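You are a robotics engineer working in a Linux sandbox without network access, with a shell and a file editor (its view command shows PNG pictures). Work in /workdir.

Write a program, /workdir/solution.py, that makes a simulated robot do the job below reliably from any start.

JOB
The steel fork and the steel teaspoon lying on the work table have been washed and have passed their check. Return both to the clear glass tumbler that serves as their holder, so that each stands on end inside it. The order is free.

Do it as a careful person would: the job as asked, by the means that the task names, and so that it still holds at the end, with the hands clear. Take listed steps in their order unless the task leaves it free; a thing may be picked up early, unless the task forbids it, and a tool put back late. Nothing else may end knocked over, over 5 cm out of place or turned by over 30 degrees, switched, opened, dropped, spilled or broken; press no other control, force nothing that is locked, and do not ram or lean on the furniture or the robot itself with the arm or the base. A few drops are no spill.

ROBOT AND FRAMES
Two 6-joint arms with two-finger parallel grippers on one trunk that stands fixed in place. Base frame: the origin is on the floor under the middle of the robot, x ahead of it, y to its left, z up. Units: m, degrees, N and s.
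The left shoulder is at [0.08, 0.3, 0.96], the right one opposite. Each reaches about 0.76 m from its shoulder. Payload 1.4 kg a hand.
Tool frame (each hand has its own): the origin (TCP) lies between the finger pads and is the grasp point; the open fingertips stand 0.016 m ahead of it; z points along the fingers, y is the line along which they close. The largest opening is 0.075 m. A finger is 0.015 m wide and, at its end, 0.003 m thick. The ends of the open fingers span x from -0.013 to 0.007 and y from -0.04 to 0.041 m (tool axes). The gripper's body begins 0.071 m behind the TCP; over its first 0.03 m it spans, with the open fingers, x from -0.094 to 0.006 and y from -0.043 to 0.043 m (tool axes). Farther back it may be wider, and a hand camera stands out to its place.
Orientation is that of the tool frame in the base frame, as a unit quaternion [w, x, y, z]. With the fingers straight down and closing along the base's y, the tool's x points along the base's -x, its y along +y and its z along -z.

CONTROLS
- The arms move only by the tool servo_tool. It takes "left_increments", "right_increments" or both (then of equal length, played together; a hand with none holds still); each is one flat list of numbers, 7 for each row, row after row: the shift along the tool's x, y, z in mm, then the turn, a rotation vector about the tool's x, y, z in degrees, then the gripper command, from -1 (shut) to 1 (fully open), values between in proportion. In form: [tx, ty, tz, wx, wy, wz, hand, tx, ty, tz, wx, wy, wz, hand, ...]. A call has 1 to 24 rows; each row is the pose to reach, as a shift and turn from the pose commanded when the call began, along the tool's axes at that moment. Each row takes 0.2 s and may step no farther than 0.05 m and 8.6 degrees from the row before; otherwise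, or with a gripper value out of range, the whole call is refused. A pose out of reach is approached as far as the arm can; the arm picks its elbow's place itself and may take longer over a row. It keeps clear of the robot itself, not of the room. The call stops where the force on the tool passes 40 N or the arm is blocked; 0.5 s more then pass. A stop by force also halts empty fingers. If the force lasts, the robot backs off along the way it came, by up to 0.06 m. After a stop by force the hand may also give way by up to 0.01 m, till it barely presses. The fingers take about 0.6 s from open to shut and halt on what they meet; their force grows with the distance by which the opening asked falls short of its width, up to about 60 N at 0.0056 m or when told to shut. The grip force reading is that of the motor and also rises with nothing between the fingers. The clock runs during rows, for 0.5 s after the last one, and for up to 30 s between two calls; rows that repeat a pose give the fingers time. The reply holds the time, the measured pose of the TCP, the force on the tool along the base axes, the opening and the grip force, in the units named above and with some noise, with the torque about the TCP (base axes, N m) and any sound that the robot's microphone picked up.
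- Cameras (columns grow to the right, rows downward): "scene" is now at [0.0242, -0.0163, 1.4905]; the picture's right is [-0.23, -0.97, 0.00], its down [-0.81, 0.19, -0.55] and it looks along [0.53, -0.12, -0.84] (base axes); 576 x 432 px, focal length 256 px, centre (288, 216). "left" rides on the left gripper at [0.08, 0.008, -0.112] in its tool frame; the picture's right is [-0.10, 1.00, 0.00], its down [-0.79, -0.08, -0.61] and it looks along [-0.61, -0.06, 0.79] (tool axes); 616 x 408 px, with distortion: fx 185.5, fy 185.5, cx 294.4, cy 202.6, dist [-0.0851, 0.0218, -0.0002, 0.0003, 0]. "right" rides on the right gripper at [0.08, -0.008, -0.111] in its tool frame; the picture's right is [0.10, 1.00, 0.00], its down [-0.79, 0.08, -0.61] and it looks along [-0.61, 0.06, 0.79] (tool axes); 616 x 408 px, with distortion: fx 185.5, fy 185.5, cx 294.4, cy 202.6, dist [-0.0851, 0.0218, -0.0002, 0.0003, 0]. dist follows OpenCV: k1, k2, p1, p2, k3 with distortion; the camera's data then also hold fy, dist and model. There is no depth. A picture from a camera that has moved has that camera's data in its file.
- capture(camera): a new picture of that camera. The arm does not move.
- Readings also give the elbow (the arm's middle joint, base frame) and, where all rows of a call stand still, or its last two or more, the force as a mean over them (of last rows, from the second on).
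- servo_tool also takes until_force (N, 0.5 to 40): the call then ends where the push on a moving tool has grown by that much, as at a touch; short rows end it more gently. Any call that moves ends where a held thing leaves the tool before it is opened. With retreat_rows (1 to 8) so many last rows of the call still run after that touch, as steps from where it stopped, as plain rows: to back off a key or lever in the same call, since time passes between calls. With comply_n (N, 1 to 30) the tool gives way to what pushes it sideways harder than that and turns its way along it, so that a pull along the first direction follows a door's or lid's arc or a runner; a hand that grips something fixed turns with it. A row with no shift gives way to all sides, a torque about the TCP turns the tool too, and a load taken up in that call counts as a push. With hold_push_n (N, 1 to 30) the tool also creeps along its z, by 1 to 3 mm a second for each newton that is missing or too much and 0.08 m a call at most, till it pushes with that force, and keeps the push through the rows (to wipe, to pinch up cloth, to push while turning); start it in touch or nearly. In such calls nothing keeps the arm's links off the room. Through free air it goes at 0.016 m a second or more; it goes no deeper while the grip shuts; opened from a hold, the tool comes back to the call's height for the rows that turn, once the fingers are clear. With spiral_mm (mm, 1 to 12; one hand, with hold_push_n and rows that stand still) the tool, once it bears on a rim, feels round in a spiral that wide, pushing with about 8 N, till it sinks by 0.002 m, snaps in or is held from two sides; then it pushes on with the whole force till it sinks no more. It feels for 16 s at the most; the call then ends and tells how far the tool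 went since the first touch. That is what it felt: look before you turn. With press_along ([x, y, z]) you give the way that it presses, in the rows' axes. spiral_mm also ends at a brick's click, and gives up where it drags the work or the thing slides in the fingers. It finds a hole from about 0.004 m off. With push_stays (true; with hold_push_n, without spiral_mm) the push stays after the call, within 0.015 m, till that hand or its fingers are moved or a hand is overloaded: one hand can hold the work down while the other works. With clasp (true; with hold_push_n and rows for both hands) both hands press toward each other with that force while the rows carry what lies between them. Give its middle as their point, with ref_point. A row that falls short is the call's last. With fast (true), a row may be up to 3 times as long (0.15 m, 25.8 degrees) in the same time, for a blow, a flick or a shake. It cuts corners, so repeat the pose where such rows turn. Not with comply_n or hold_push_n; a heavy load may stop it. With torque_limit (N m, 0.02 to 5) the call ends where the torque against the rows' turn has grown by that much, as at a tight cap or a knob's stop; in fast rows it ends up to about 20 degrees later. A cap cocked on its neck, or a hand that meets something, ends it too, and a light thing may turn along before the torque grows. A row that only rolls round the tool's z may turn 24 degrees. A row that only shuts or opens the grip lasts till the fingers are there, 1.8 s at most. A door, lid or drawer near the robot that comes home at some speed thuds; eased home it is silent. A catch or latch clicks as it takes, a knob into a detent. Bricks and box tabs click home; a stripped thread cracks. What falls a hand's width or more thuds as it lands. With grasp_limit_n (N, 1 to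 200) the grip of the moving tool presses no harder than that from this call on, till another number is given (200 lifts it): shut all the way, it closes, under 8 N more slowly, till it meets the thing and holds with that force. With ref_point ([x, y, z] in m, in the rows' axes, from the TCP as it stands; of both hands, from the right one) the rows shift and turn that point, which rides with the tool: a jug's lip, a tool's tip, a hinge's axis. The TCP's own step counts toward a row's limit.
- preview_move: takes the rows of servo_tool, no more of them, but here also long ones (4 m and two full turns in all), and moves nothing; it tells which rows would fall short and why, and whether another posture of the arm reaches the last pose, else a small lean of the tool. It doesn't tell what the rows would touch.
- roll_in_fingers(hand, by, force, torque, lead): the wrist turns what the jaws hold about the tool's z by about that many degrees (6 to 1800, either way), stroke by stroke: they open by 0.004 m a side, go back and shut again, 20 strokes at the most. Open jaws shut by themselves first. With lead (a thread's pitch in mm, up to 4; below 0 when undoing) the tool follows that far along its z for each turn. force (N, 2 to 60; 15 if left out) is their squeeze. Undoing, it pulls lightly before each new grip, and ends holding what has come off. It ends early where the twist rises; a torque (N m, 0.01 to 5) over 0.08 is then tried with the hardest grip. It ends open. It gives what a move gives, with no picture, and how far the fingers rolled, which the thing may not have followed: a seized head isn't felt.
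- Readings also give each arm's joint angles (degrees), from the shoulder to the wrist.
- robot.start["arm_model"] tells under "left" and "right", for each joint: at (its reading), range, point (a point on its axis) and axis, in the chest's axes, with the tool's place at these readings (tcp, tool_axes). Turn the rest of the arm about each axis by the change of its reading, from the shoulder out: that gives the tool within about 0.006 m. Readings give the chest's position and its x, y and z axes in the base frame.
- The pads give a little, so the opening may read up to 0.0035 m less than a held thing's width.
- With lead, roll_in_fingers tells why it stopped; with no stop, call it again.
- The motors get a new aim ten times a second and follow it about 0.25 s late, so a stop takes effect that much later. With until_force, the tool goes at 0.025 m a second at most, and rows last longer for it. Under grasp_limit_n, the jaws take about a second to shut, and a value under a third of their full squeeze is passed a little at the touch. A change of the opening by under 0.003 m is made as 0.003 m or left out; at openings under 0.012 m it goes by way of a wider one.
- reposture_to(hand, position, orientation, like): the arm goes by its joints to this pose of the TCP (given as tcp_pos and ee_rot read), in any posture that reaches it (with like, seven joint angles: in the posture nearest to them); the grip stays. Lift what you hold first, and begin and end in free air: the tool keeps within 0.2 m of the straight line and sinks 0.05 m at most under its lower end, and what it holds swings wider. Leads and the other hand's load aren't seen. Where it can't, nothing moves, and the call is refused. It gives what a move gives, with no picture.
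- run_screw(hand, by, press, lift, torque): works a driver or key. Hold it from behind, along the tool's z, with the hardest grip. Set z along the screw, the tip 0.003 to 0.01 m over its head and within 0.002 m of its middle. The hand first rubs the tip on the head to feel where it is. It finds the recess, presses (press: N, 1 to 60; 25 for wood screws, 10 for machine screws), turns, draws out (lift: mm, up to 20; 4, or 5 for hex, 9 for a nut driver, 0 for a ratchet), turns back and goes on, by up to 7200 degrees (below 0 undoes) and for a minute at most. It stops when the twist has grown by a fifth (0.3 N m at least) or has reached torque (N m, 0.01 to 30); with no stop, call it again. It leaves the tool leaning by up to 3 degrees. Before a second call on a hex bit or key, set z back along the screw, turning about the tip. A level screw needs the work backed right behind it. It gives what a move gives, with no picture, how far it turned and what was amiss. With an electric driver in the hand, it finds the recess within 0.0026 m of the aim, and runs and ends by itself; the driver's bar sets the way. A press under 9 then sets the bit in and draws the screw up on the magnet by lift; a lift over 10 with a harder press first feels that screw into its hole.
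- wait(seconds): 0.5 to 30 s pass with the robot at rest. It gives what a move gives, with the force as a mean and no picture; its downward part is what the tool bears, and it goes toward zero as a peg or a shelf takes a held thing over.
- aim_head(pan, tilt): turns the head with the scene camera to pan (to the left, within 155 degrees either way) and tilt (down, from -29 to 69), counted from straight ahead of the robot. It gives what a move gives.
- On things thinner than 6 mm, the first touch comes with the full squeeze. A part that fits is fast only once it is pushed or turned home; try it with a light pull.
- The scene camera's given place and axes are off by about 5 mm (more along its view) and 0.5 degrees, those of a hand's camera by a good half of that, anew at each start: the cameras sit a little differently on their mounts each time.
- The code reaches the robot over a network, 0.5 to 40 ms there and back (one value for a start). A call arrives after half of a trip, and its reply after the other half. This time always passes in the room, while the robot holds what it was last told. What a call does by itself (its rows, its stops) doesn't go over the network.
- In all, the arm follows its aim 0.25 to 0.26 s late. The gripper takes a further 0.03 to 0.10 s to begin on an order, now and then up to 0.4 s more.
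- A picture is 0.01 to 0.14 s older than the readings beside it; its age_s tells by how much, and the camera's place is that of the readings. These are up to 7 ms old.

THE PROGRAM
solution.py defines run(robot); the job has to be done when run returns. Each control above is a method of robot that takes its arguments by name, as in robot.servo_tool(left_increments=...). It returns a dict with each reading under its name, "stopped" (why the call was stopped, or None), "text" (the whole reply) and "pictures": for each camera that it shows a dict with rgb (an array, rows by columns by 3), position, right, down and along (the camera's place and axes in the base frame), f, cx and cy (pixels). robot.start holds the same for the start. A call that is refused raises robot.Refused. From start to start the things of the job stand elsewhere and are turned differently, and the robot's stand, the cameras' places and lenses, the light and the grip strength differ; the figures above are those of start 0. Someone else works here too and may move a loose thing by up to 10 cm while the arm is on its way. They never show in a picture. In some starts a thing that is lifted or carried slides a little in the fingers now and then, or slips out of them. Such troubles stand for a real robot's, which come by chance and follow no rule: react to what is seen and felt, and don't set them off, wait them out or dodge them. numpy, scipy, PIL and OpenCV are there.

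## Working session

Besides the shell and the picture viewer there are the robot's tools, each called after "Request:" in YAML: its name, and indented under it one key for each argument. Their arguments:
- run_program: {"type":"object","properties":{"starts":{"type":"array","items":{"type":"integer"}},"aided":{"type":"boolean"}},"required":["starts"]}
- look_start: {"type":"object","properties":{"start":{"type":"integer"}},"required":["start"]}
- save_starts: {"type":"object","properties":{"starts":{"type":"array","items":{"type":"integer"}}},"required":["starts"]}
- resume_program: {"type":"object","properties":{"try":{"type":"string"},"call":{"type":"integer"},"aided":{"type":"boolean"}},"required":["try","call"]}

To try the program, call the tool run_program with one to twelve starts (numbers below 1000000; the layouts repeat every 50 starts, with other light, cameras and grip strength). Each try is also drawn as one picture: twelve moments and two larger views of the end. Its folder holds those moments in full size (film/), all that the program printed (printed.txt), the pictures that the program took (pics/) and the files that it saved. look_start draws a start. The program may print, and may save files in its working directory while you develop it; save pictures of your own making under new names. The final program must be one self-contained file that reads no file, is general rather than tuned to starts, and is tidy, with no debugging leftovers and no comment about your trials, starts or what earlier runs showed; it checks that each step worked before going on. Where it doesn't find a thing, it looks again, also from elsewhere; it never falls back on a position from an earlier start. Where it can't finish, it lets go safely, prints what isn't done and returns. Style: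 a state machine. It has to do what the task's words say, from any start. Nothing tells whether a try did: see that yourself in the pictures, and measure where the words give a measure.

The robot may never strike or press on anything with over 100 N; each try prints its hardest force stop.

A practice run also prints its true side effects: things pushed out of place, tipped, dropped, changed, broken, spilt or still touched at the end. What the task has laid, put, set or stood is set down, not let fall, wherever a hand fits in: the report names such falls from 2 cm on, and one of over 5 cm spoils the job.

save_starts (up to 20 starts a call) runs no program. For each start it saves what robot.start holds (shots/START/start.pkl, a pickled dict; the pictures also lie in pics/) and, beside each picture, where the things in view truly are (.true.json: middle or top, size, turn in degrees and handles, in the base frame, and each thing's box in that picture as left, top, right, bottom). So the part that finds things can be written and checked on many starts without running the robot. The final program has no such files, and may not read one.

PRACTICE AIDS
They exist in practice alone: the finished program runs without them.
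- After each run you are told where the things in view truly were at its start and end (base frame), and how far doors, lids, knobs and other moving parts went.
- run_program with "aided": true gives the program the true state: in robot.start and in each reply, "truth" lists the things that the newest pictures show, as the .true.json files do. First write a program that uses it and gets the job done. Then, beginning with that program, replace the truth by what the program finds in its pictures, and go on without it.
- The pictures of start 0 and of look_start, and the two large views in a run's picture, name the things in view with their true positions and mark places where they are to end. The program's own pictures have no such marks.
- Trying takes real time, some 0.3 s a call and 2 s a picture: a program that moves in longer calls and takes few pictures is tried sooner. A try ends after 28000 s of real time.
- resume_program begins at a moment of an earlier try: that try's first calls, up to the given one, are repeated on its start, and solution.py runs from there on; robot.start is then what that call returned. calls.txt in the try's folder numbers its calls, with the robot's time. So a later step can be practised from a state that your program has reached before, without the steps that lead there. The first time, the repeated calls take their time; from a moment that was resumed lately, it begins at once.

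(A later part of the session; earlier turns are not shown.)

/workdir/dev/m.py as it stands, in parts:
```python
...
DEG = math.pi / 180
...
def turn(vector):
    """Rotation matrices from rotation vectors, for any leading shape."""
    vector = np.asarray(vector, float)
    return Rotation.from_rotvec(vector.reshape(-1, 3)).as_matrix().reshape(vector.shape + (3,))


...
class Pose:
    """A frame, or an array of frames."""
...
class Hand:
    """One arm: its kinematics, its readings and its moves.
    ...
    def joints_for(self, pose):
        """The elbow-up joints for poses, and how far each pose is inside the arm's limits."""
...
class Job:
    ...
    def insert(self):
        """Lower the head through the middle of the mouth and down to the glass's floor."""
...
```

Request:
run_program:
  starts: [212,213,214,215,216,217,218,219,220,221,222,223]
  aided: true

```text
start 212: the program ran to its end; ended at 170 s after 89 calls; force stops 0; side effects: none; picture: runs/031_start212/film.png
truly, at the start (base frame, m): fork middle [0.488, 0.146, 0.911], turned -159.0 degrees; tumbler top [0.709, 0.026, 0.912], turned -48.0 degrees; teaspoon middle [0.509, -0.023, 0.907], turned 127.0 degrees; cutlery drawer middle [0.556, 0.127, 0.768], slid to 0.0 (shut 0.0, open 0.34); utensil drawer middle [0.556, -0.45, 0.768], slid to 0.0 (shut 0.0, open 0.34)
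truly, at the end (base frame, m): fork middle [0.734, 0.007, 0.991], turned 147.0 degrees; tumbler top [0.709, 0.026, 0.912], turned -48.0 degrees; teaspoon middle [0.739, 0.017, 0.977], turned 122.0 degrees
truly, parts that move: cutlery drawer slides from 0 (shut) to 340 (open) mm: 0 at the start, 0 to 0 on the way, 0 at the end; utensil drawer slides from 0 (shut) to 340 (open) mm: 0 at the start, 0 to 0 on the way, 0 at the end; wooden jar lid turns from 0 (shut) to 125 (open) degrees: -0 at the start, -0 to -0 on the way, -0 at the end; wire clamp lever turns from 0 (shut) to 155 (open) degrees: -0 at the start, -0 to -0 on the way, -0 at the end
The teaspoon stands in the glass.
The fork stands in the glass.

start 213: the program ran to its end; ended at 185 s after 94 calls; force stops 0; side effects: none; picture: runs/031_start213/film.png
truly, at the start (base frame, m): fork middle [0.411, 0.077, 0.911], turned -120.0 degrees; tumbler top [0.614, 0.146, 0.912], turned -104.0 degrees; teaspoon middle [0.525, 0.004, 0.907], turned -84.0 degrees; tumbler middle [0.614, 0.146, 0.946], turned -104.0 degrees; cutlery drawer middle [0.506, 0.127, 0.768], slid to 0.0 (shut 0.0, open 0.34); utensil drawer middle [0.506, -0.45, 0.768], slid to 0.0 (shut 0.0, open 0.34)
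truly, at the end (base frame, m): fork middle [0.644, 0.139, 0.991], turned 168.0 degrees; tumbler top [0.614, 0.146, 0.912], turned -104.0 degrees; teaspoon middle [0.643, 0.143, 0.976], turned -137.0 degrees; utensil drawer middle [0.506, -0.45, 0.768], slid to 0.0 (shut 0.0, open 0.34)
truly, parts that move: cutlery drawer slides from 0 (shut) to 340 (open) mm: 0 at the start, 0 to 0 on the way, 0 at the end; utensil drawer slides from 0 (shut) to 340 (open) mm: 0 at the start, 0 to 0 on the way, 0 at the end; wire clamp bow slides from 0 (shut) to 9 (open) mm: 1.5 at the start, 1.5 to 1.5 on the way, 1.5 at the end; wire clamp lever turns from 0 (shut) to 155 (open) degrees: -0 at the start, -0 to -0 on the way, -0 at the end; wooden jar lid turns from 0 (shut) to 125 (open) degrees: -0 at the start, -0 to -0 on the way, -0 at the end; wire clamp loop turns from 0 (shut) to 235 (open) degrees: -0.3 at the start, -0.3 to -0.3 on the way, -0.3 at the end
The teaspoon stands in the glass.
The fork stands in the glass.

start 214: the program ran to its end; ended at 256 s after 154 calls; force stops 0; side effects: none; picture: runs/031_start214/film.png
truly, at the start (base frame, m): fork middle [0.35, 0.243, 0.911], turned 51.0 degrees; tumbler top [0.549, 0.105, 0.912], turned 172.0 degrees; teaspoon middle [0.466, -0.073, 0.907], turned -141.0 degrees; tumbler middle [0.549, 0.105, 0.946], turned 172.0 degrees; utensil drawer middle [0.506, -0.5, 0.768], slid to 0.0 (shut 0.0, open 0.34); cutlery drawer middle [0.506, 0.077, 0.768], slid to 0.0 (shut 0.0, open 0.34)
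truly, at the end (base frame, m): fork middle [0.58, 0.102, 0.99], turned 177.0 degrees; tumbler top [0.549, 0.105, 0.912], turned 172.0 degrees; teaspoon middle [0.563, 0.122, 0.972], turned 179.0 degrees; utensil drawer middle [0.506, -0.5, 0.768], slid to 0.0 (shut 0.0, open 0.34)
truly, parts that move: utensil drawer slides from 0 (shut) to 340 (open) mm: 0 at the start, 0 to 0 on the way, 0 at the end; cutlery drawer slides from 0 (shut) to 340 (open) mm: 0 at the start, 0 to 0 on the way, 0 at the end; wire clamp bow slides from 0 (shut) to 9 (open) mm: 1.5 at the start, 1.5 to 1.5 on the way, 1.5 at the end; wire clamp lever turns from 0 (shut) to 155 (open) degrees: -0 at the start, -0 to -0 on the way, -0 at the end; wooden jar lid turns from 0 (shut) to 125 (open) degrees: -0 at the start, -0 to -0 on the way, -0 at the end
Setback in step 'insert': the right hand was stopped: stopped in row 4 (right hand): the arm was blocked; the commanded pose is now the measured one
The teaspoon stands in the glass.
The fork stands in the glass.

start 215: the program ran to its end; ended at 198 s after 102 calls; force stops 0; side effects: none; picture: runs/031_start215/film.png
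truly, at the start (base frame, m): fork middle [0.427, 0.056, 0.911], turned -72.0 degrees; tumbler top [0.761, -0.084, 0.912], turned 2.0 degrees; teaspoon middle [0.595, -0.109, 0.907], turned 42.0 degrees; cutlery drawer middle [0.556, 0.077, 0.768], slid to 0.0 (shut 0.0, open 0.34); utensil drawer middle [0.556, -0.5, 0.768], slid to 0.0 (shut 0.0, open 0.34)
truly, at the end (base frame, m): fork middle [0.79, -0.073, 0.99], turned -159.0 degrees; tumbler top [0.761, -0.084, 0.912], turned 2.0 degrees; teaspoon middle [0.79, -0.078, 0.976], turned 144.0 degrees; utensil drawer middle [0.556, -0.5, 0.768], slid to 0.0 (shut 0.0, open 0.34)
truly, parts that move: cutlery drawer slides from 0 (shut) to 340 (open) mm: 0 at the start, 0 to 0 on the way, 0 at the end; utensil drawer slides from 0 (shut) to 340 (open) mm: 0 at the start, 0 to 0 on the way, 0 at the end; wire clamp lever turns from 0 (shut) to 155 (open) degrees: -0 at the start, -0 to -0 on the way, -0 at the end; wooden jar lid turns from 0 (shut) to 125 (open) degrees: -0 at the start, -0 to -0 on the way, -0 at the end; wire clamp loop turns from 0 (shut) to 235 (open) degrees: -0.3 at the start, -0.3 to -0.3 on the way, -0.3 at the end; wire clamp bow slides from 0 (shut) to 9 (open) mm: 1.5 at the start, 1.5 to 1.5 on the way, 1.5 at the end
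The teaspoon stands in the glass.
The fork stands in the glass.

start 216: the program ran to its end; ended at 163 s after 84 calls; force stops 0; side effects: none; picture: runs/031_start216/film.png
truly, at the start (base frame, m): fork middle [0.494, 0.064, 0.911], turned 140.0 degrees; tumbler top [0.733, -0.176, 0.912], turned 101.0 degrees; teaspoon middle [0.438, -0.217, 0.907], turned 113.0 degrees; utensil drawer middle [0.606, -0.55, 0.768], slid to 0.0 (shut 0.0, open 0.34); cutlery drawer middle [0.606, 0.027, 0.768], slid to 0.0 (shut 0.0, open 0.34); tumbler middle [0.733, -0.176, 0.946], turned 101.0 degrees
truly, at the end (base frame, m): fork middle [0.76, -0.161, 0.99], turned -154.0 degrees; tumbler top [0.733, -0.176, 0.912], turned 101.0 degrees; teaspoon middle [0.754, -0.184, 0.972], turned -151.0 degrees
truly, parts that move: utensil drawer slides from 0 (shut) to 340 (open) mm: 0 at the start, 0 to 0 on the way, 0 at the end; cutlery drawer slides from 0 (shut) to 340 (open) mm: 0 at the start, 0 to 0 on the way, 0 at the end; wire clamp lever turns from 0 (shut) to 155 (open) degrees: -0 at the start, -0 to -0 on the way, -0 at the end; wire clamp bow slides from 0 (shut) to 9 (open) mm: 1.5 at the start, 1.5 to 1.5 on the way, 1.5 at the end; wire clamp loop turns from 0 (shut) to 235 (open) degrees: -0.3 at the start, -0.3 to -0.3 on the way, -0.3 at the end; wooden jar lid turns from 0 (shut) to 125 (open) degrees: -0 at the start, -0 to -0 on the way, -0 at the end
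The teaspoon stands in the glass.
The fork stands in the glass.

start 217: the program ran to its end; ended at 184 s after 100 calls; force stops 0; side effects: none; picture: runs/031_start217/film.png
truly, at the start (base frame, m): fork middle [0.451, 0.126, 0.911], turned 48.0 degrees; tumbler top [0.753, -0.033, 0.912], turned -25.0 degrees; teaspoon middle [0.458, -0.1, 0.907], turned 61.0 degrees; utensil drawer middle [0.506, -0.5, 0.768], slid to 0.0 (shut 0.0, open 0.34); cutlery drawer middle [0.506, 0.077, 0.768], slid to 0.0 (shut 0.0, open 0.34)
truly, at the end (base frame, m): fork middle [0.781, -0.046, 0.99], turned 158.0 degrees; tumbler top [0.753, -0.033, 0.912], turned -24.0 degrees; teaspoon middle [0.782, -0.03, 0.976], turned -122.0 degrees; utensil drawer middle [0.506, -0.5, 0.768], slid to 0.0 (shut 0.0, open 0.34)
truly, parts that move: utensil drawer slides from 0 (shut) to 340 (open) mm: 0 at the start, 0 to 0 on the way, 0 at the end; cutlery drawer slides from 0 (shut) to 340 (open) mm: 0 at the start, 0 to 0 on the way, 0 at the end; wire clamp lever turns from 0 (shut) to 155 (open) degrees: -0 at the start, -0 to -0 on the way, -0 at the end; wire clamp bow slides from 0 (shut) to 9 (open) mm: 1.5 at the start, 1.5 to 1.5 on the way, 1.5 at the end; wooden jar lid turns from 0 (shut) to 125 (open) degrees: -0 at the start, -0 to -0 on the way, -0 at the end; wire clamp loop turns from 0 (shut) to 235 (open) degrees: -0.3 at the start, -0.3 to -0.3 on the way, -0.3 at the end
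The teaspoon stands in the glass.
The fork stands in the glass.

start 218: the program ran to its end; ended at 221 s after 110 calls; force stops 0; side effects: none; picture: runs/031_start218/film.png
truly, at the start (base frame, m): fork middle [0.59, 0.122, 0.911], turned 13.0 degrees; tumbler top [0.768, -0.087, 0.912], turned 160.0 degrees; teaspoon middle [0.576, -0.116, 0.907], turned -16.0 degrees; cutlery drawer middle [0.556, 0.077, 0.768], slid to 0.0 (shut 0.0, open 0.34); utensil drawer middle [0.556, -0.5, 0.768], slid to 0.0 (shut 0.0, open 0.34)
truly, at the end (base frame, m): fork middle [0.799, -0.082, 0.99], turned -169.0 degrees; tumbler top [0.768, -0.087, 0.912], turned 160.0 degrees; teaspoon middle [0.796, -0.078, 0.975], turned -112.0 degrees; utensil drawer middle [0.556, -0.5, 0.768], slid to 0.0 (shut 0.0, open 0.34)
truly, parts that move: cutlery drawer slides from 0 (shut) to 340 (open) mm: 0 at the start, 0 to 0 on the way, 0 at the end; utensil drawer slides from 0 (shut) to 340 (open) mm: 0 at the start, 0 to 0 on the way, 0 at the end; wire clamp lever turns from 0 (shut) to 155 (open) degrees: -0 at the start, -0 to -0 on the way, -0 at the end; wooden jar lid turns from 0 (shut) to 125 (open) degrees: -0 at the start, -0 to -0 on the way, -0 at the end; wire clamp bow slides from 0 (shut) to 9 (open) mm: 1.5 at the start, 1.5 to 1.5 on the way, 1.5 at the end
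The teaspoon stands in the glass.
The fork stands in the glass.

start 219: the program ran to its end; ended at 154 s after 91 calls; force stops 0; side effects: none; picture: runs/031_start219/film.png
truly, at the start (base frame, m): fork middle [0.352, 0.159, 0.911], turned 92.0 degrees; tumbler top [0.554, 0.038, 0.912], turned -55.0 degrees; teaspoon middle [0.437, -0.23, 0.907], turned -144.0 degrees; tumbler middle [0.554, 0.038, 0.946], turned -55.0 degrees; utensil drawer middle [0.506, -0.5, 0.768], slid to 0.0 (shut 0.0, open 0.34); cutlery drawer middle [0.506, 0.077, 0.768], slid to 0.0 (shut 0.0, open 0.34)
truly, at the end (base frame, m): fork middle [0.582, 0.024, 0.99], turned 154.0 degrees; tumbler top [0.554, 0.038, 0.912], turned -55.0 degrees; teaspoon middle [0.582, 0.03, 0.975], turned -147.0 degrees; utensil drawer middle [0.506, -0.5, 0.768], slid to 0.0 (shut 0.0, open 0.34)
truly, parts that move: utensil drawer slides from 0 (shut) to 340 (open) mm: 0 at the start, 0 to 0 on the way, 0 at the end; cutlery drawer slides from 0 (shut) to 340 (open) mm: 0 at the start, 0 to 0 on the way, 0 at the end; wire clamp lever turns from 0 (shut) to 155 (open) degrees: -0 at the start, -0 to -0 on the way, -0 at the end; wire clamp bow slides from 0 (shut) to 9 (open) mm: 1.5 at the start, 1.5 to 1.5 on the way, 1.5 at the end; wooden jar lid turns from 0 (shut) to 125 (open) degrees: -0 at the start, -0 to -0 on the way, -0 at the end; wire clamp loop turns from 0 (shut) to 235 (open) degrees: -0.3 at the start, -0.3 to -0.3 on the way, -0.3 at the end
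Setback in step 'pinch': the left hand was stopped: stopped in row 5 (left hand): the held thing left the tool; the commanded pose is now the measured one
The teaspoon stands in the glass.
The fork stands in the glass.

start 220: the program ran to its end; ended at 192 s after 106 calls; force stops 0; side effects: none; picture: runs/031_start220/film.png
truly, at the start (base frame, m): fork middle [0.611, 0.333, 0.911], turned -76.0 degrees; tumbler top [0.662, -0.044, 0.912], turned 98.0 degrees; teaspoon middle [0.466, -0.061, 0.907], turned 0.0 degrees; utensil drawer middle [0.606, -0.45, 0.768], slid to 0.0 (shut 0.0, open 0.34); cutlery drawer middle [0.606, 0.127, 0.768], slid to 0.0 (shut 0.0, open 0.34); tumbler middle [0.662, -0.044, 0.946], turned 98.0 degrees
truly, at the end (base frame, m): fork middle [0.687, -0.062, 0.99], turned 146.0 degrees; tumbler top [0.662, -0.044, 0.912], turned 98.0 degrees; teaspoon middle [0.69, -0.052, 0.975], turned -147.0 degrees
truly, parts that move: utensil drawer slides from 0 (shut) to 340 (open) mm: 0 at the start, 0 to 0 on the way, 0 at the end; cutlery drawer slides from 0 (shut) to 340 (open) mm: 0 at the start, 0 to 0 on the way, 0 at the end; wire clamp lever turns from 0 (shut) to 155 (open) degrees: -0 at the start, -0 to -0 on the way, -0 at the end; wire clamp bow slides from 0 (shut) to 9 (open) mm: 1.5 at the start, 1.5 to 1.5 on the way, 1.5 at the end; wire clamp loop turns from 0 (shut) to 235 (open) degrees: -0.3 at the start, -0.3 to -0.3 on the way, -0.3 at the end; wooden jar lid turns from 0 (shut) to 125 (open) degrees: -0 at the start, -0 to -0 on the way, -0 at the end
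The teaspoon stands in the glass.
The fork stands in the glass.

start 221: the program ran to its end; ended at 114 s after 64 calls; force stops 0; side effects: none; picture: runs/031_start221/film.png
truly, at the start (base frame, m): fork middle [0.386, 0.151, 0.911], turned 138.0 degrees; tumbler top [0.569, -0.063, 0.912], turned -38.0 degrees; teaspoon middle [0.416, -0.069, 0.907], turned -82.0 degrees; utensil drawer middle [0.506, -0.5, 0.768], slid to 0.0 (shut 0.0, open 0.34); cutlery drawer middle [0.506, 0.077, 0.768], slid to 0.0 (shut 0.0, open 0.34)
truly, at the end (base frame, m): fork middle [0.596, -0.078, 0.99], turned 151.0 degrees; teaspoon middle [0.598, -0.063, 0.976], turned -124.0 degrees; utensil drawer middle [0.506, -0.5, 0.768], slid to 0.0 (shut 0.0, open 0.34)
truly, parts that move: utensil drawer slides from 0 (shut) to 340 (open) mm: 0 at the start, 0 to 0 on the way, 0 at the end; cutlery drawer slides from 0 (shut) to 340 (open) mm: 0 at the start, 0 to 0 on the way, 0 at the end; wire clamp bow slides from 0 (shut) to 9 (open) mm: 1.5 at the start, 1.5 to 1.5 on the way, 1.5 at the end; wire clamp lever turns from 0 (shut) to 155 (open) degrees: -0 at the start, -0 to -0 on the way, -0 at the end; wooden jar lid turns from 0 (shut) to 125 (open) degrees: -0 at the start, -0 to -0 on the way, -0 at the end
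The teaspoon stands in the glass.
The fork stands in the glass.

start 222: the program ran to its end; ended at 140 s after 72 calls; force stops 0; side effects: none; picture: runs/031_start222/film.png
truly, at the start (base frame, m): fork middle [0.489, 0.14, 0.911], turned 57.0 degrees; tumbler top [0.695, -0.025, 0.912], turned -89.0 degrees; teaspoon middle [0.532, -0.255, 0.907], turned 83.0 degrees; cutlery drawer middle [0.556, 0.077, 0.768], slid to 0.0 (shut 0.0, open 0.34); utensil drawer middle [0.556, -0.5, 0.768], slid to 0.0 (shut 0.0, open 0.34)
truly, at the end (base frame, m): fork middle [0.72, -0.048, 0.993], turned 143.0 degrees; tumbler top [0.697, -0.025, 0.912], turned -86.0 degrees; teaspoon middle [0.721, -0.016, 0.974], turned -105.0 degrees; utensil drawer middle [0.556, -0.5, 0.768], slid to 0.0 (shut 0.0, open 0.34)
truly, parts that move: cutlery drawer slides from 0 (shut) to 340 (open) mm: 0 at the start, 0 to 0 on the way, 0 at the end; utensil drawer slides from 0 (shut) to 340 (open) mm: 0 at the start, 0 to 0 on the way, 0 at the end; wire clamp lever turns from 0 (shut) to 155 (open) degrees: -0 at the start, -0 to -0 on the way, -0 at the end; wooden jar lid turns from 0 (shut) to 125 (open) degrees: -0 at the start, -0 to -0 on the way, -0 at the end; wire clamp loop turns from 0 (shut) to 235 (open) degrees: -0.3 at the start, -0.3 to -0.3 on the way, -0.3 at the end; wire clamp bow slides from 0 (shut) to 9 (open) mm: 1.5 at the start, 1.5 to 1.5 on the way, 1.5 at the end
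The teaspoon stands in the glass.
The fork stands in the glass.

start 223: the program ran to its end; ended at 174 s after 99 calls; force stops 0; side effects: none; picture: runs/031_start223/film.png
truly, at the start (base frame, m): fork middle [0.415, 0.218, 0.911], turned -91.0 degrees; tumbler top [0.6, -0.061, 0.912], turned -38.0 degrees; teaspoon middle [0.402, -0.137, 0.907], turned 140.0 degrees; cutlery drawer middle [0.506, 0.127, 0.768], slid to 0.0 (shut 0.0, open 0.34); utensil drawer middle [0.506, -0.45, 0.768], slid to 0.0 (shut 0.0, open 0.34)
truly, at the end (base frame, m): fork middle [0.628, -0.075, 0.99], turned 153.0 degrees; teaspoon middle [0.629, -0.061, 0.975], turned -130.0 degrees; utensil drawer middle [0.506, -0.45, 0.768], slid to 0.0 (shut 0.0, open 0.34)
truly, parts that move: cutlery drawer slides from 0 (shut) to 340 (open) mm: 0 at the start, 0 to 0 on the way, 0 at the end; utensil drawer slides from 0 (shut) to 340 (open) mm: 0 at the start, 0 to 0 on the way, 0 at the end; wire clamp lever turns from 0 (shut) to 155 (open) degrees: -0 at the start, -0 to -0 on the way, -0 at the end; wire clamp bow slides from 0 (shut) to 9 (open) mm: 1.5 at the start, 1.5 to 1.5 on the way, 1.5 at the end; wooden jar lid turns from 0 (shut) to 125 (open) degrees: -0 at the start, -0 to -0 on the way, -0 at the end; wire clamp loop turns from 0 (shut) to 235 (open) degrees: -0.3 at the start, -0.3 to -0.3 on the way, -0.3 at the end
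Setback in step 'pinch': the right hand was stopped: stopped in row 6 (right hand): the held thing left the tool; the commanded pose is now the measured one
Setback in step 'sight': the left hand was stopped: stopped in row 12 (left hand): the held thing left the tool; the commanded pose is now the measured one
The teaspoon stands in the glass.
The fork stands in the glass.
```

```bash
cd /workdir && grep -v find_lying runs/031_start214/trace.txt | cut -c1-170 | sed -n 1,70p; grep -n "blocked" runs/031_start214/calls_log.txt | cut -c1-80; cat dev/ins.py
```

```text
rise call 0 t 0   
survey call 0 t 0   
    look scene call 4 
      find_rim 0.85 [ 0 -8]
plan call 4 t 8   
      grasp right z [-0.23  0.   -0.97] x [ 0.97  0.   -0.23] st 0.094 awk 0.1 lay None 0.0s
approach call 4 t 8   
    look right call 7 
      find_near teaspoon 0.89 at [ 0.468 -0.062  0.904] hd -144 err [ 2 11 -3] yaw -141.0 tilt 0 z [0.9, 0.914]
plan call 7 t 16   
      grasp right z [-0.23  0.14 -0.96] x [ 0.97  0.03 -0.23] st 0.094 awk 0.3 lay None 1.3s
approach call 7 t 16   
    look right call 9 
      find_near teaspoon 0.88 at [ 0.468 -0.061  0.905] hd -142 err [ 2 12 -2] yaw -141.0 tilt 0 z [0.9, 0.914]
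pinch call 9 t 20   
    look right call 17 
      find_near teaspoon 0.81 at [ 0.465 -0.062  0.91 ] hd -143 err [-1 11  3] yaw -141.0 tilt 0 z [0.9, 0.914]
sight call 19 t 37 gap 6.6  
    look right call 21 
      sight_rim 0.68 give [ 4.4 -3.2 -0.2] glass [13 -5]
insert call 21 t 40 gap 6.6 true-model(ahead,left,up) [-3 -4 -1] z [1.041, 1.154] tilt 47 lag 5 cost 0.7
    look scene call 27 true-model(ahead,left,up) [  4   0 -31] z [1.034, 1.165] tilt 62 lag 58
      find_rim 0.65 [ 0 -8]
      find_rim 0.65 [ 0 -8]
   !! 28 stopped in row 4 (right hand): the arm was blocked; the commanded pose is now the measured one None []
  SETBACK Setback('the right hand was stopped: stopped in row 4 (right hand): the arm was blocked; the commanded pose is now the measured one')
recover call 28 t 53 gap 6.3  
   !! 29 None None ['row 5 (row 5: joint 3 at its end (1 is at the shoulder); short by 0.004 m and 0.0 degrees)']
   !! 30 None None ['row 1 (row 1: joint 3 at its end (1 is at the shoulder); short by 0.02 m and 4.0 degrees)']
survey call 35 t 68   
    look scene call 39 
      find_rim 0.84 [ 0 -8]
plan call 39 t 75   
      grasp right z [-0.23  0.   -0.97] x [ 0.97  0.   -0.23] st 0.094 awk 0.1 lay None 0.0s
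approach call 39 t 75   
    look right call 42 
      find_near teaspoon 0.77 at [ 0.475 -0.047  0.905] hd -143 err [ 7 19 -2] yaw -141.0 tilt 0 z [0.9, 0.914]
plan call 42 t 83   
      grasp right z [-0.34  0.   -0.94] x [ 0.94  0.   -0.34] st 0.078 awk 0.3 lay (array([ 0.43, -0.12,  0.9 ]), -135) 1.4s
approach call 42 t 83   
    look right call 44 
      find_near teaspoon 0.88 at [ 0.47  -0.053  0.908] hd -143 err [ 2 13  1] yaw -141.0 tilt 0 z [0.9, 0.914]
pinch call 44 t 88   
    look right call 52 
      find_near teaspoon 0.81 at [ 0.466 -0.059  0.914] hd -143 err [-2  7  7] yaw -141.0 tilt 0 z [0.9, 0.914]
    look right call 62 
      find_near teaspoon 0.82 at [ 0.466 -0.059  0.914] hd -143 err [-2  7  7] yaw -141.0 tilt 0 z [0.9, 0.914]
lay call 64 t 113 gap 5.3  
survey call 70 t 122   
    look scene call 73 
      find_rim 0.87 [ 0 -8]
plan call 73 t 128   
      grasp right z [-0.12  0.   -0.99] x [ 0.99  0.   -0.12] st 0.094 awk 0.0 lay None 0.0s
approach call 73 t 128   
    look right call 75 
      find_near teaspoon 0.89 at [ 0.434 -0.113  0.902] hd -135 err [ 0  9 -5] yaw -132.0 tilt 5 z [0.899, 0.915]
pinch call 75 t 134   
    look right call 83 
      find_near teaspoon 0.76 at [ 0.433 -0.114  0.912] hd -134 err [-1  8  5] yaw -132.0 tilt 5 z [0.899, 0.915]
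    look right call 92 
      find_near teaspoon 0.74 at [ 0.433 -0.114  0.91 ] hd -134 err [-1  8  3] yaw -132.0 tilt 5 z [0.899, 0.915]
sight call 94 t 158 gap 6.9  
    look right call 96 
      sight_rim 0.82 give [ 2.4  4.1 -0.6] glass [-10 -11]
insert call 96 t 161 gap 6.9 true-model(ahead,left,up) [-5 -1 -3] z [1.017, 1.136] tilt 50 lag 11 cost 0.2
    look scene call 100 true-model(ahead,left,up) [-6  2 -2] z [1.014, 1.154] tilt 75 lag 13
      find_rim 0.75 [ 1 -8]
      find_rim 0.75 [ 1 -8]
release call 108 t 177 gap 6.9 true-model(ahead,left,up) [-6  1 -2] z [0.909, 1.049] tilt 75 lag 8 
survey call 111 t 184   
28:28 right 4 53.3 [0.5589, 0.1434, 1.1437] [-2.6, -2.6, -3.1] 0.0063 47.9 stopp
import sys,pickle,numpy as np
np.set_printoptions(precision=3,suppress=True,linewidth=200)
run=sys.argv[1]; a,b=int(sys.argv[2]),int(sys.argv[3])
L=[x for x in pickle.load(open(run+'/log.pkl','rb')) if x[0]!='mark']; T={}
sys.path.insert(0,'dev'); from m import *
def spine(t,sh):
    c=np.array(t['centre']); yaw=t['yaw']*DEG; d=unit(c-t['handles'][0]); return c,d
for n,(k,kw,r) in enumerate(L):
    for t in r.get('truth',[]):
        if 'centre' in t: T[t['name']]=t
        elif t['name']=='tumbler': T['floor']=t
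    if a<=n<=b and k=='servo_tool':
        h='left' if 'left_increments' in kw else 'right'; g=np.array(T['floor']['top']); w,x,y,z=r[h+'_ee_rot']; R=Rotation.from_quat([x,y,z,w]).as_matrix()
        inc=np.array(kw[h+'_increments'][-7:]); 
        s=f"{n} {h[0]} d {(R@inc[:3]).round()} q {np.array(r[h+'_joint angles'])[[1,3,4]]} rows {len(kw[h+'_increments'])//7} tcp {((r[h+'_tcp_pos']-g)*1000).round()} pitch {-np.arcsin(R[2,2])/DEG:.0f} F {np.array(r[h+'_wrist_force']).round()} w {r[h+'_width']*1000:.1f} g {g[:2]}"
        for nm in('teaspoon','fork'):
            t=T[nm]; c=np.array(t['centre']); d=unit(c-t['handles'][0])
            if c[2]>0.94: s+=f" | {nm[0]} c {((c-g)*1000).round()} tilt {t['tilt']} z {t['foot_top_z']}"
        print(s)
```

```bash
cd /workdir && python - <<'P'
import pickle,numpy as np
np.set_printoptions(precision=3,suppress=True,linewidth=200)
L=[x for x in pickle.load(open('runs/031_start214/log.pkl','rb')) if x[0]!='mark']
for n in range(19,33):
    k,kw,r=L[n]
    if k!='servo_tool': print(n,k); continue
    inc=np.array(kw['right_increments']).reshape(-1,7)
    print(n,len(inc),inc[-1].round(1),r['time'],r['right_tcp_pos'],r['right_joint angles'],r['right_wrist_force'],r['right_elbow'],r['stopped'])
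    if n in (22,23,24,25,26,28): print('     ',r['text'][:200].replace('\n',' | '))
P
```

```text
19 12 [ -7.2  -4.3 -29.9   0.   -0.    0.   -1. ] 37.3 [0.4853, -0.0463, 0.9513] [33.6, 56.8, 0.0, 26.3, 82.3, 96.9, -5.7] [-6.3, -3.8, -3.2] [0.2611, -0.1671, 1.104] None
20 13 [-136.6  135.8 -150.9   -7.5  -43.7    3.6   -1. ] 40.4 [0.4648, 0.1355, 1.1118] [49.1, 57.9, 0.0, 0.0, 65.7, 98.5, 5.5] [-2.1, -4.2, -3.5] [0.22, -0.1161, 1.0998] None
21 capture
22 16 [-37.1 -13.   36.   -1.5 -22.2   2.5  -1. ] 44.3 [0.5089, 0.1674, 1.1355] [47.7, 61.0, 0.0, 0.4, 48.4, 97.7, 5.5] [-2.6, -2.0, -0.4] [0.229, -0.114, 1.088] None
      time: 44.3 | left_tcp_pos: [0.2441, 0.518, 1.0794] | left_ee_rot: [0.345, -0.386, 0.84, 0.16] | left_wrist_force: [0.4, -0.8, 1.3] | left_ft_torque: [-0.06, 0.05, -0.02] | left_width: 0.0749 | left_finger_force: 
23 16 [ 11.6 -63.1  19.8   1.3  -4.6  -2.7  -1. ] 48.0 [0.5592, 0.1432, 1.1442] [42.5, 62.6, 0.0, 0.4, 41.2, 94.2, 2.5] [-3.6, -2.4, -1.0] [0.2479, -0.1281, 1.081] None
      time: 48.0 | left_tcp_pos: [0.2441, 0.518, 1.0793] | left_ee_rot: [0.345, -0.386, 0.84, 0.16] | left_wrist_force: [0.2, -0.1, 0.8] | left_ft_torque: [-0.03, 0.02, -0.01] | left_width: 0.0749 | left_finger_force: 
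24 5 [ 15.8 -18.8  -6.5   0.    0.    0.   -1. ] 49.6 [0.5593, 0.1432, 1.144] [42.5, 62.6, 0.0, 0.4, 41.2, 94.2, 2.5] [-2.3, -2.5, -0.8] [0.2479, -0.1281, 1.081] None
      time: 49.6 | left_tcp_pos: [0.2441, 0.518, 1.0793] | left_ee_rot: [0.345, -0.386, 0.84, 0.16] | left_wrist_force: [-1.2, 0.4, 0.5] | left_ft_torque: [-0.03, 0.01, 0.0] | left_width: 0.0749 | left_finger_force: 0.
25 2 [-0.1 -7.4  0.8  0.   0.   0.  -1. ] 50.5 [0.5593, 0.1432, 1.1439] [42.5, 62.6, 0.0, 0.5, 41.2, 94.2, 2.5] [-3.3, -2.0, -0.3] [0.2479, -0.1281, 1.081] None
      time: 50.5 | left_tcp_pos: [0.244, 0.518, 1.0793] | left_ee_rot: [0.345, -0.386, 0.84, 0.16] | left_wrist_force: [0.0, 0.4, -0.4] | left_ft_torque: [-0.06, -0.01, 0.0] | left_width: 0.0749 | left_finger_force: 0.
26 2 [-0.4 -3.3  4.1 -0.  -0.   0.  -1. ] 51.4 [0.5594, 0.1432, 1.1437] [42.5, 62.6, 0.0, 0.5, 41.2, 94.2, 2.5] [-3.2, -3.1, -1.7] [0.2479, -0.1281, 1.081] None
      time: 51.4 | left_tcp_pos: [0.244, 0.518, 1.0793] | left_ee_rot: [0.345, -0.386, 0.84, 0.16] | left_wrist_force: [0.5, 0.0, 0.7] | left_ft_torque: [-0.05, 0.02, -0.01] | left_width: 0.0749 | left_finger_force: 0.
27 capture
28 4 [20.3 -3.2  6.2 -0.   0.   0.  -1. ] 53.3 [0.5589, 0.1434, 1.1437] [42.5, 62.5, 0.0, 0.7, 41.2, 94.3, 2.6] [-2.6, -2.6, -3.1] [0.2469, -0.128, 1.0821] stopped in row 4 (right hand): the arm was blocked; the commanded pose is now the measured one
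      time: 53.3 | left_tcp_pos: [0.2442, 0.5176, 1.0793] | left_ee_rot: [0.345, -0.386, 0.841, 0.16] | left_wrist_force: [-0.6, -1.0, 0.5] | left_ft_torque: [-0.03, -0.01, 0.01] | left_width: 0.0749 | left_finger_forc
29 18 [ 18.3 -15.9   1.3  -0.2  -2.6  -0.5  -1. ] 54.8 [0.5614, 0.1441, 1.1348] [42.4, 62.7, 0.0, 1.8, 40.8, 94.3, 2.5] [-3.1, -1.6, -2.5] [0.2478, -0.1279, 1.0811] None
30 18 [ 49.9 -48.8   0.4  -0.7  -9.3  -1.4  -1. ] 55.5 [0.5628, 0.1443, 1.1303] [42.3, 62.7, 0.0, 2.7, 40.5, 94.2, 2.5] [-3.7, -2.1, -3.3] [0.2482, -0.1292, 1.0809] None
31 14 [ 220.5 -107.8 -123.7    7.    60.7   -6.8   -1. ] 58.9 [0.4897, -0.0381, 0.9666] [33.9, 56.7, 0.0, 23.2, 82.3, 96.4, -5.6] [-1.4, 0.4, -1.3] [0.2601, -0.166, 1.1047] None
32 14 [ 6.5  3.9 27.   0.   0.  -0.  -1. ] 62.2 [0.4874, -0.042, 0.9238] [33.8, 53.7, 0.0, 38.8, 72.8, 96.4, -5.7] [6.3, 5.5, 2.7] [0.2529, -0.1711, 1.116] None
```

```bash
cd /workdir && python - <<'P'
import pickle,glob,numpy as np,os
tot=0
for run in sorted(glob.glob('runs/0[123]*')):
    f=run+'/log.pkl'
    if not os.path.exists(f) or int(run[5:8])<17: continue
    try: L=[x for x in pickle.load(open(f,'rb')) if x[0]!='mark']
    except Exception as e: continue
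    tot+=1; bad=[]
    for n,(k,kw,r) in enumerate(L):
        if k!='servo_tool': continue
        h='left' if 'left_increments' in kw else 'right'
        e=r[h+'_joint angles'][3]
        if e<12: bad.append((n,e))
    if bad: print(run,len(bad),bad[:8])
print(tot)
P
```

```text
runs/031_start214 9 [(20, 0.0), (22, 0.4), (23, 0.4), (24, 0.4), (25, 0.5), (26, 0.5), (28, 0.7), (29, 1.8)]
88
```

```bash
cd /workdir && python - <<'P'
import pickle,sys,numpy as np
sys.path.insert(0,'dev'); from m import *
np.set_printoptions(precision=3,suppress=True,linewidth=200)
L=[x for x in pickle.load(open('runs/031_start214/log.pkl','rb')) if x[0]!='mark']
class R: start=L[0][2]
H=Hand(R,'right')
for n,(k,kw,r) in enumerate(L[:24]):
    if k!='servo_tool' or 'right_increments' not in kw: continue
    inc=np.array(kw['right_increments']).reshape(-1,7)
    poses=H.commanded@Pose(inc[:,:3]/1000,turn(inc[:,3:6]*DEG))
    j,s=H.joints_for(poses); H.commanded=poses[-1]
    if n>=9: print(n,'elbow plan',(j[:,2]/DEG).round(1),'read',r['right_joint angles'][3],'model of read',(H.joints_for(Pose(np.array(r['right_tcp_pos']),Rotation.from_quat(np.roll(r['right_ee_rot'],-1)).as_matrix()))[0]/DEG).round(1))
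P
```

```text
10 elbow plan [26.9 28.7 30.6 31.5] read 32.2 model of read [33.4 55.2 32.4 78.9 -6.8 -5.5]
11 elbow plan [30.7 29.1 27.5 25.8 24.2 22.6 21.8] read 24.8 model of read [33.5 56.7 25.3 82.3 -6.9 -5.6]
12 elbow plan [22.7 24.5 26.3 28.1 30.  31.8 33.6 34.5] read 34.3 model of read [33.6 54.1 34.4 78.3 -6.9 -5.5]
13 elbow plan [35.1 36.2 37.4 38.5 39.7 40.8 41.4] read 41.3 model of read [33.6 52.6 41.1 72.8 -6.8 -5.5]
14 elbow plan [42.1 42.9] read 42.4 model of read [33.6 51.8 42.5 71.8 -6.9 -5.5]
15 elbow plan [43.6 44.3] read 43.6 model of read [33.6 51.2 43.7 71.  -6.9 -5.4]
16 elbow plan [43.4 42.6] read 43.3 model of read [33.6 51.3 43.4 71.  -6.8 -5.5]
18 elbow plan [42.9 43.2 43.2 43.2 43.2] read 42.4 model of read [33.6 52.  42.2 71.3 -6.8 -5.7]
19 elbow plan [42.4 41.  39.6 38.1 36.7 35.3 33.8 32.4 31.  29.6 28.1 27.4] read 26.3 model of read [33.6 56.7 26.6 82.1 -6.8 -5.7]
20 elbow plan [26.4 24.3 21.4 19.  18.  17.9 18.7 20.2 22.7 26.5 29.6 31.7 32.7] read 0.0 model of read [49.1 44.8 27.  52.  -8.6  5.5]
22 elbow plan [33.8 35.9 38.  40.  42.1 44.2 46.3 48.4 50.4 52.5 54.6 56.7 58.8 60.9 62.9 64. ] read 0.4 model of read [47.7 48.2 26.8 34.9 -7.7  5.5]
23 elbow plan [65.  67.1 69.2 71.3 73.4 75.4 77.5 79.6 81.7 81.3 79.3 77.2 75.1 73.  70.9 69.9] read 0.4 model of read [42.5 49.7 26.9 27.6 -4.2  2.5]
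```

```bash
cd /workdir && cat > dev/t49.py <<'P'
import pickle,sys,glob,os,numpy as np
sys.path.insert(0,'dev'); from m import *
np.set_printoptions(precision=3,suppress=True,linewidth=200)
out=[]
for run in sorted(glob.glob('runs/0[123]*')):
    f=run+'/log.pkl'
    if not os.path.exists(f) or int(run[5:8])<int(sys.argv[1]): continue
    L=[x for x in pickle.load(open(f,'rb')) if x[0]!='mark']
    class R: start=L[0][2]
    Hs={h:Hand(R,h) for h in('left','right')}
    for n,(k,kw,r) in enumerate(L):
        if k!='servo_tool': continue
        h='left' if 'left_increments' in kw else 'right'; H=Hs[h]
        inc=np.array(kw[h+'_increments']).reshape(-1,7)
        poses=H.commanded@Pose(inc[:,:3]/1000,turn(inc[:,3:6]*DEG))
        j,s=H.joints_for(poses); H.reading=r
        H.commanded=H.pose if r['stopped'] or any('out of reach' in a for a in r) else poses[-1]
        e=j[:,2]/DEG
        if e.min()<21.5: out.append((round(e.min(),1),run[5:],n,len(inc),round(e[0],1),round(e[-1],1),r[h+'_joint angles'][3]))
for o in sorted(out)[:40]: print(*o)
print(len(out))
P
python dev/t49.py 17
```

```text
13.8 024_start77 113 18 27.4 34.9 37.8
13.8 024_start77 123 14 32.3 13.8 24.3
13.8 027_start204 18 16 28.8 13.8 14.5
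13.8 031_start216 50 19 38.8 13.8 18.5
14.6 027_start204 19 12 14.6 45.9 45.2
14.8 031_start216 51 18 14.8 78.6 77.9
15.0 031_start214 31 14 24.4 27.4 23.2
15.0 031_start216 46 12 47.0 15.0 17.9
15.4 031_start218 60 6 22.3 15.4 18.9
15.4 031_start218 68 18 39.2 15.4 21.2
15.6 031_start216 47 21 15.6 37.9 35.9
16.2 031_start218 61 7 16.2 25.2 24.2
16.4 031_start218 69 21 16.4 51.4 51.9
17.9 019_start65 176 12 35.3 17.9 22.3
17.9 019_start65 181 15 37.3 17.9 20.8
17.9 031_start214 20 13 26.4 32.7 0.0
18.2 023_start83 122 19 18.2 37.8 36.2
18.4 019_start65 177 19 18.4 38.0 37.4
18.8 022_start97 60 24 111.2 18.8 19.9
19.9 024_start64 32 13 31.9 31.3 32.1
20.0 019_start65 182 24 20.0 107.5 107.3
20.7 024_start53 109 14 40.4 20.7 25.3
20.7 025_start115 236 19 27.6 38.6 39.1
21.4 022_start97 62 8 21.4 48.2 46.5
24
```

```bash
cd /workdir && cat > solution.py <<'P'
import numpy as np
def run(robot):
    r=robot.start
    print(r['right_joint angles'],r['right_tcp_pos'],r['right_ee_rot'],r['right_width'])
    like=list(r['right_joint angles']); like[3]=45
    r=robot.reposture_to(hand='right',position=r['right_tcp_pos'],orientation=r['right_ee_rot'],like=like)
    print(r['text'][:60],r['right_joint angles'],r['right_tcp_pos'],r['right_ee_rot'],r['right_width'],r['stopped'],r['time'])
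    print([k for k in r])
    r=robot.servo_tool(right_increments=[0,0,-10,0,0,0,-1,0,0,-20,0,0,0,-1,0,0,-40,0,0,0,-1])
    print(r['right_joint angles'],r['right_tcp_pos'],r['right_width'],r['stopped'],r['time'])
P
```

```text
(no output)
```

Request:
resume_program:
  try: "031_start214"
  call: 23
  aided: true

```text
start 214: the program ran to its end; ended at 50 s after 2 calls; force stops 0; side effects: teaspoon is still touched; picture: runs/032_start214/film.png
truly, at the start (base frame, m): fork middle [0.35, 0.243, 0.911], turned 51.0 degrees; tumbler top [0.549, 0.105, 0.912], turned 172.0 degrees; teaspoon middle [0.466, -0.073, 0.907], turned -141.0 degrees; tumbler middle [0.549, 0.105, 0.946], turned 172.0 degrees; utensil drawer middle [0.506, -0.5, 0.768], slid to 0.0 (shut 0.0, open 0.34); cutlery drawer middle [0.506, 0.077, 0.768], slid to 0.0 (shut 0.0, open 0.34)
truly, at the end (base frame, m): fork middle [0.35, 0.243, 0.911], turned 51.0 degrees; teaspoon middle [0.567, 0.136, 1.088], turned -141.0 degrees; tumbler middle [0.549, 0.105, 0.946], turned 172.0 degrees; red checked tea towel middle [0.79, 0.256, 0.901], its own corners [[0.552, 0.324, 0.901], [0.554, 0.319, 0.903], [1.011, 0.34, 0.903], [1.013, 0.342, 0.901]], 54% lying open; cutlery drawer middle [0.506, 0.077, 0.768], slid to 0.0 (shut 0.0, open 0.34)
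truly, parts that move: utensil drawer slides from 0 (shut) to 340 (open) mm: 0 at the start, 0 to 0 on the way, 0 at the end; cutlery drawer slides from 0 (shut) to 340 (open) mm: 0 at the start, 0 to 0 on the way, 0 at the end; wire clamp bow slides from 0 (shut) to 9 (open) mm: 1.5 at the start, 1.5 to 1.5 on the way, 1.5 at the end; wire clamp lever turns from 0 (shut) to 155 (open) degrees: -0 at the start, -0 to -0 on the way, -0 at the end; wooden jar lid turns from 0 (shut) to 125 (open) degrees: -0 at the start, -0 to -0 on the way, -0 at the end
[42.5, 62.6, 0.0, 0.4, 41.2, 94.2, 2.5] [0.5594, 0.1431, 1.1443] [0.578, -0.248, 0.749, 0.208] 0.0063
time: 49.2
left_tcp_pos: [0.244, 0.5179, 1.0794]
left_ee_rot [42.1, 63.3, 0.0, 1.0, 40.8, 93.7, 2.2] [0.5637, 0.1432, 1.134] [0.573, -0.252, 0.752, 0.205] 0.0063 None 49.2
['stopped', 'text', 'time', 'left_tcp_pos', 'left_ee_rot', 'left_wrist_force', 'left_ft_torque', 'left_width', 'left_finger_force', 'left_joint angles', 'left_elbow', 'right_tcp_pos', 'right_ee_rot', 'right_wrist_force', 'right_ft_torque', 'right_width', 'right_finger_force', 'right_joint angles', 'right_elbow', 'chest position', 'chest axes', 'head pan, tilt', 'truth', 'pictures']
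[42.1, 63.1, 0.0, 1.4, 40.8, 93.7, 2.2] [0.5632, 0.1433, 1.1331] 0.0063 None 50.0
```

```bash
cd /workdir && cat > solution.py <<'P'
import numpy as np
def run(robot):
    r=robot.start
    print(r['right_joint angles'],r['right_tcp_pos'],r['right_ee_rot'],r['right_width'])
    p=np.array(r['right_tcp_pos']); d=p-[0.06,-0.3,p[2]]; d/=np.linalg.norm(d)
    r=robot.reposture_to(hand='right',position=[float(v) for v in p-0.02*d+[0,0,0.01]],orientation=r['right_ee_rot'])
    print(r['right_joint angles'],r['right_tcp_pos'],r['right_ee_rot'],r['right_width'],r['stopped'],r['time'])
    r=robot.servo_tool(right_increments=[0,0,-10,0,0,0,-1,0,0,-20,0,0,0,-1,0,0,-40,0,0,0,-1])
    print(r['right_joint angles'],r['right_tcp_pos'],r['right_width'],r['stopped'],r['time'])
P
```

```text
(no output)
```

Request:
resume_program:
  try: "031_start214"
  call: 23
  aided: true

```text
start 214: the program ran to its end; ended at 50 s after 2 calls; force stops 0; side effects: teaspoon is still touched; picture: runs/033_start214/film.png
truly, at the start (base frame, m): fork middle [0.35, 0.243, 0.911], turned 51.0 degrees; tumbler top [0.549, 0.105, 0.912], turned 172.0 degrees; teaspoon middle [0.466, -0.073, 0.907], turned -141.0 degrees; tumbler middle [0.549, 0.105, 0.946], turned 172.0 degrees; utensil drawer middle [0.506, -0.5, 0.768], slid to 0.0 (shut 0.0, open 0.34); cutlery drawer middle [0.506, 0.077, 0.768], slid to 0.0 (shut 0.0, open 0.34)
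truly, at the end (base frame, m): fork middle [0.35, 0.243, 0.911], turned 51.0 degrees; teaspoon middle [0.542, 0.121, 1.105], turned -141.0 degrees; tumbler middle [0.549, 0.105, 0.946], turned 172.0 degrees; red checked tea towel middle [0.79, 0.256, 0.901], its own corners [[0.552, 0.324, 0.901], [0.554, 0.319, 0.903], [1.011, 0.34, 0.903], [1.013, 0.342, 0.901]], 54% lying open; cutlery drawer middle [0.506, 0.077, 0.768], slid to 0.0 (shut 0.0, open 0.34)
truly, parts that move: utensil drawer slides from 0 (shut) to 340 (open) mm: 0 at the start, 0 to 0 on the way, 0 at the end; cutlery drawer slides from 0 (shut) to 340 (open) mm: 0 at the start, 0 to 0 on the way, 0 at the end
[42.5, 62.6, 0.0, 0.4, 41.2, 94.2, 2.5] [0.5594, 0.1431, 1.1443] [0.578, -0.248, 0.749, 0.208] 0.0063
[42.5, 61.1, 0.0, 1.1, 45.4, 94.3, 2.6] [0.5503, 0.1353, 1.1398] [0.557, -0.254, 0.766, 0.198] 0.0063 None 49.1
[42.7, 59.2, 0.0, 1.5, 48.0, 94.3, 2.6] [0.5406, 0.1289, 1.1494] 0.0063 None 50.2
```

```bash
cd /workdir && cat > solution.py <<'P'
import numpy as np
def run(robot):
    r=robot.start
    print(r['right_joint angles'],r['right_tcp_pos'],r['right_ee_rot'],r['right_width'])
    p=np.array(r['right_tcp_pos']); d=p-[0.06,-0.3,p[2]]; d/=np.linalg.norm(d)
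    r=robot.reposture_to(hand='right',position=[float(v) for v in p-0.06*d+[0,0,0.02]],orientation=r['right_ee_rot'],like=[42.5,30,0,70,10,94,2.5])
    print(r['right_joint angles'],r['right_tcp_pos'],r['right_ee_rot'],r['right_width'],r['stopped'],r['time'])
    r=robot.servo_tool(right_increments=[0,0,-10,0,0,0,-1,0,0,-20,0,0,0,-1,0,0,-40,0,0,0,-1])
    print(r['right_joint angles'],r['right_tcp_pos'],r['right_width'],r['stopped'],r['time'])
P
```

```text
(no output)
```

Request:
resume_program:
  try: "031_start214"
  call: 23

```text
start 214: the program ran to its end; ended at 51 s after 2 calls; force stops 0; side effects: teaspoon is still touched; picture: runs/034_start214/film.png
truly, at the start (base frame, m): fork middle [0.35, 0.243, 0.911], turned 51.0 degrees; tumbler top [0.549, 0.105, 0.912], turned 172.0 degrees; teaspoon middle [0.466, -0.073, 0.907], turned -141.0 degrees; tumbler middle [0.549, 0.105, 0.946], turned 172.0 degrees; utensil drawer middle [0.506, -0.5, 0.768], slid to 0.0 (shut 0.0, open 0.34); cutlery drawer middle [0.506, 0.077, 0.768], slid to 0.0 (shut 0.0, open 0.34)
truly, at the end (base frame, m): fork middle [0.35, 0.243, 0.911], turned 51.0 degrees; teaspoon middle [0.549, 0.128, 1.093], turned -141.0 degrees; tumbler middle [0.549, 0.105, 0.946], turned 172.0 degrees; red checked tea towel middle [0.79, 0.256, 0.901], its own corners [[0.552, 0.324, 0.901], [0.554, 0.319, 0.903], [1.011, 0.34, 0.903], [1.013, 0.342, 0.901]], 54% lying open; cutlery drawer middle [0.506, 0.077, 0.768], slid to 0.0 (shut 0.0, open 0.34)
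truly, parts that move: utensil drawer slides from 0 (shut) to 340 (open) mm: 0 at the start, 0 to 0 on the way, 0 at the end; cutlery drawer slides from 0 (shut) to 340 (open) mm: 0 at the start, 0 to 0 on the way, 0 at the end
[42.5, 62.6, 0.0, 0.4, 41.2, 94.2, 2.5] [0.5594, 0.1431, 1.1443] [0.578, -0.248, 0.749, 0.208] 0.0063
[42.5, 61.1, 0.0, 1.1, 46.1, 94.3, 2.6] [0.549, 0.1341, 1.1383] [0.553, -0.256, 0.768, 0.196] 0.0063 None 48.9
[42.6, 61.2, 0.0, 0.9, 46.3, 94.3, 2.6] [0.5482, 0.1345, 1.137] 0.0063 stopped in row 3 (right hand): the arm was blocked; the commanded pose is now the measured one 50.5
```

```bash
cd /workdir && cat > solution.py <<'P'
import numpy as np
from scipy.spatial.transform import Rotation
def run(robot):
    r=robot.start
    def show(t): print(t,r['right_joint angles'],r['right_tcp_pos'],r['stopped'],r['time'],[v for k,v in r.items() if 'reach' in k])
    show('start')
    R=Rotation.from_quat(np.roll(r['right_ee_rot'],-1)).as_matrix()
    d=np.array(r['right_elbow'])-[0.075,-0.287,0.96]; d/=np.linalg.norm(d); d=R.T@d
    def go(ms):
        return robot.servo_tool(right_increments=[float(v) for m in ms for v in (*(m*d),0,0,0,-1)])
    r=go([-3]); show('stay')
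    r=go([-10,-20,-30,-40,-50]); show('back')
    for k in range(3):
        r=go([3,6,9,12,15]); show('out')
        r=go([-5,-10,-15,-20,-25,-30]); show('back')
P
```

```text
(no output)
```

Request:
resume_program:
  try: "031_start214"
  call: 28
  aided: true

```text
start 214: the program ran to its end; ended at 64 s after 8 calls; force stops 0; side effects: teaspoon is still touched; picture: runs/035_start214/film.png
truly, at the start (base frame, m): fork middle [0.35, 0.243, 0.911], turned 51.0 degrees; tumbler top [0.549, 0.105, 0.912], turned 172.0 degrees; teaspoon middle [0.466, -0.073, 0.907], turned -141.0 degrees; tumbler middle [0.549, 0.105, 0.946], turned 172.0 degrees; utensil drawer middle [0.506, -0.5, 0.768], slid to 0.0 (shut 0.0, open 0.34); cutlery drawer middle [0.506, 0.077, 0.768], slid to 0.0 (shut 0.0, open 0.34)
truly, at the end (base frame, m): fork middle [0.35, 0.243, 0.911], turned 51.0 degrees; teaspoon middle [0.551, 0.129, 1.089], turned -141.0 degrees; tumbler middle [0.549, 0.105, 0.946], turned 172.0 degrees; red checked tea towel middle [0.79, 0.256, 0.901], its own corners [[0.552, 0.324, 0.901], [0.554, 0.319, 0.903], [1.011, 0.34, 0.903], [1.013, 0.342, 0.901]], 54% lying open; cutlery drawer middle [0.506, 0.077, 0.768], slid to 0.0 (shut 0.0, open 0.34)
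truly, parts that move: utensil drawer slides from 0 (shut) to 340 (open) mm: 0 at the start, 0 to 0 on the way, 0 at the end; cutlery drawer slides from 0 (shut) to 340 (open) mm: 0 at the start, 0 to 0 on the way, 0 at the end
start [42.5, 62.5, 0.0, 0.7, 41.2, 94.3, 2.6] [0.5591, 0.1433, 1.1438] stopped in row 4 (right hand): the arm was blocked; the commanded pose is now the measured one 53.3 []
stay [42.5, 62.5, 0.0, 0.7, 41.2, 94.3, 2.5] [0.5592, 0.1433, 1.1437] None 54.0 ['row 1 (row 1: joint 3 at its end (1 is at the shoulder); short by 0.004 m and 0.0 degrees)']
back [42.5, 62.5, 0.0, 0.7, 41.2, 94.3, 2.5] [0.5592, 0.1433, 1.1437] None 54.7 ['row 1 (row 1: joint 3 at its end (1 is at the shoulder); short by 0.01 m and 0.0 degrees)']
out [42.7, 60.7, 0.0, 6.8, 39.0, 94.3, 2.6] [0.561, 0.1472, 1.1278] None 55.6 ['row 2 (row 2: the arm is stretched; short by 0.003 m and 0.0 degrees)']
back [42.5, 61.2, 0.0, 2.2, 43.7, 94.3, 2.6] [0.5535, 0.1383, 1.1377] None 57.3 []
out [42.6, 61.2, 0.0, 2.2, 45.2, 94.3, 2.6] [0.5506, 0.1372, 1.1329] None 58.8 []
back [42.6, 61.2, 0.0, 2.1, 45.2, 94.3, 2.6] [0.5506, 0.1371, 1.1332] None 60.5 []
out [42.6, 61.2, 0.0, 2.1, 45.2, 94.3, 2.6] [0.5506, 0.1371, 1.1334] None 62.0 []
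back [42.6, 61.2, 0.0, 2.1, 45.2, 94.3, 2.6] [0.5504, 0.1369, 1.1334] None 63.8 []
```

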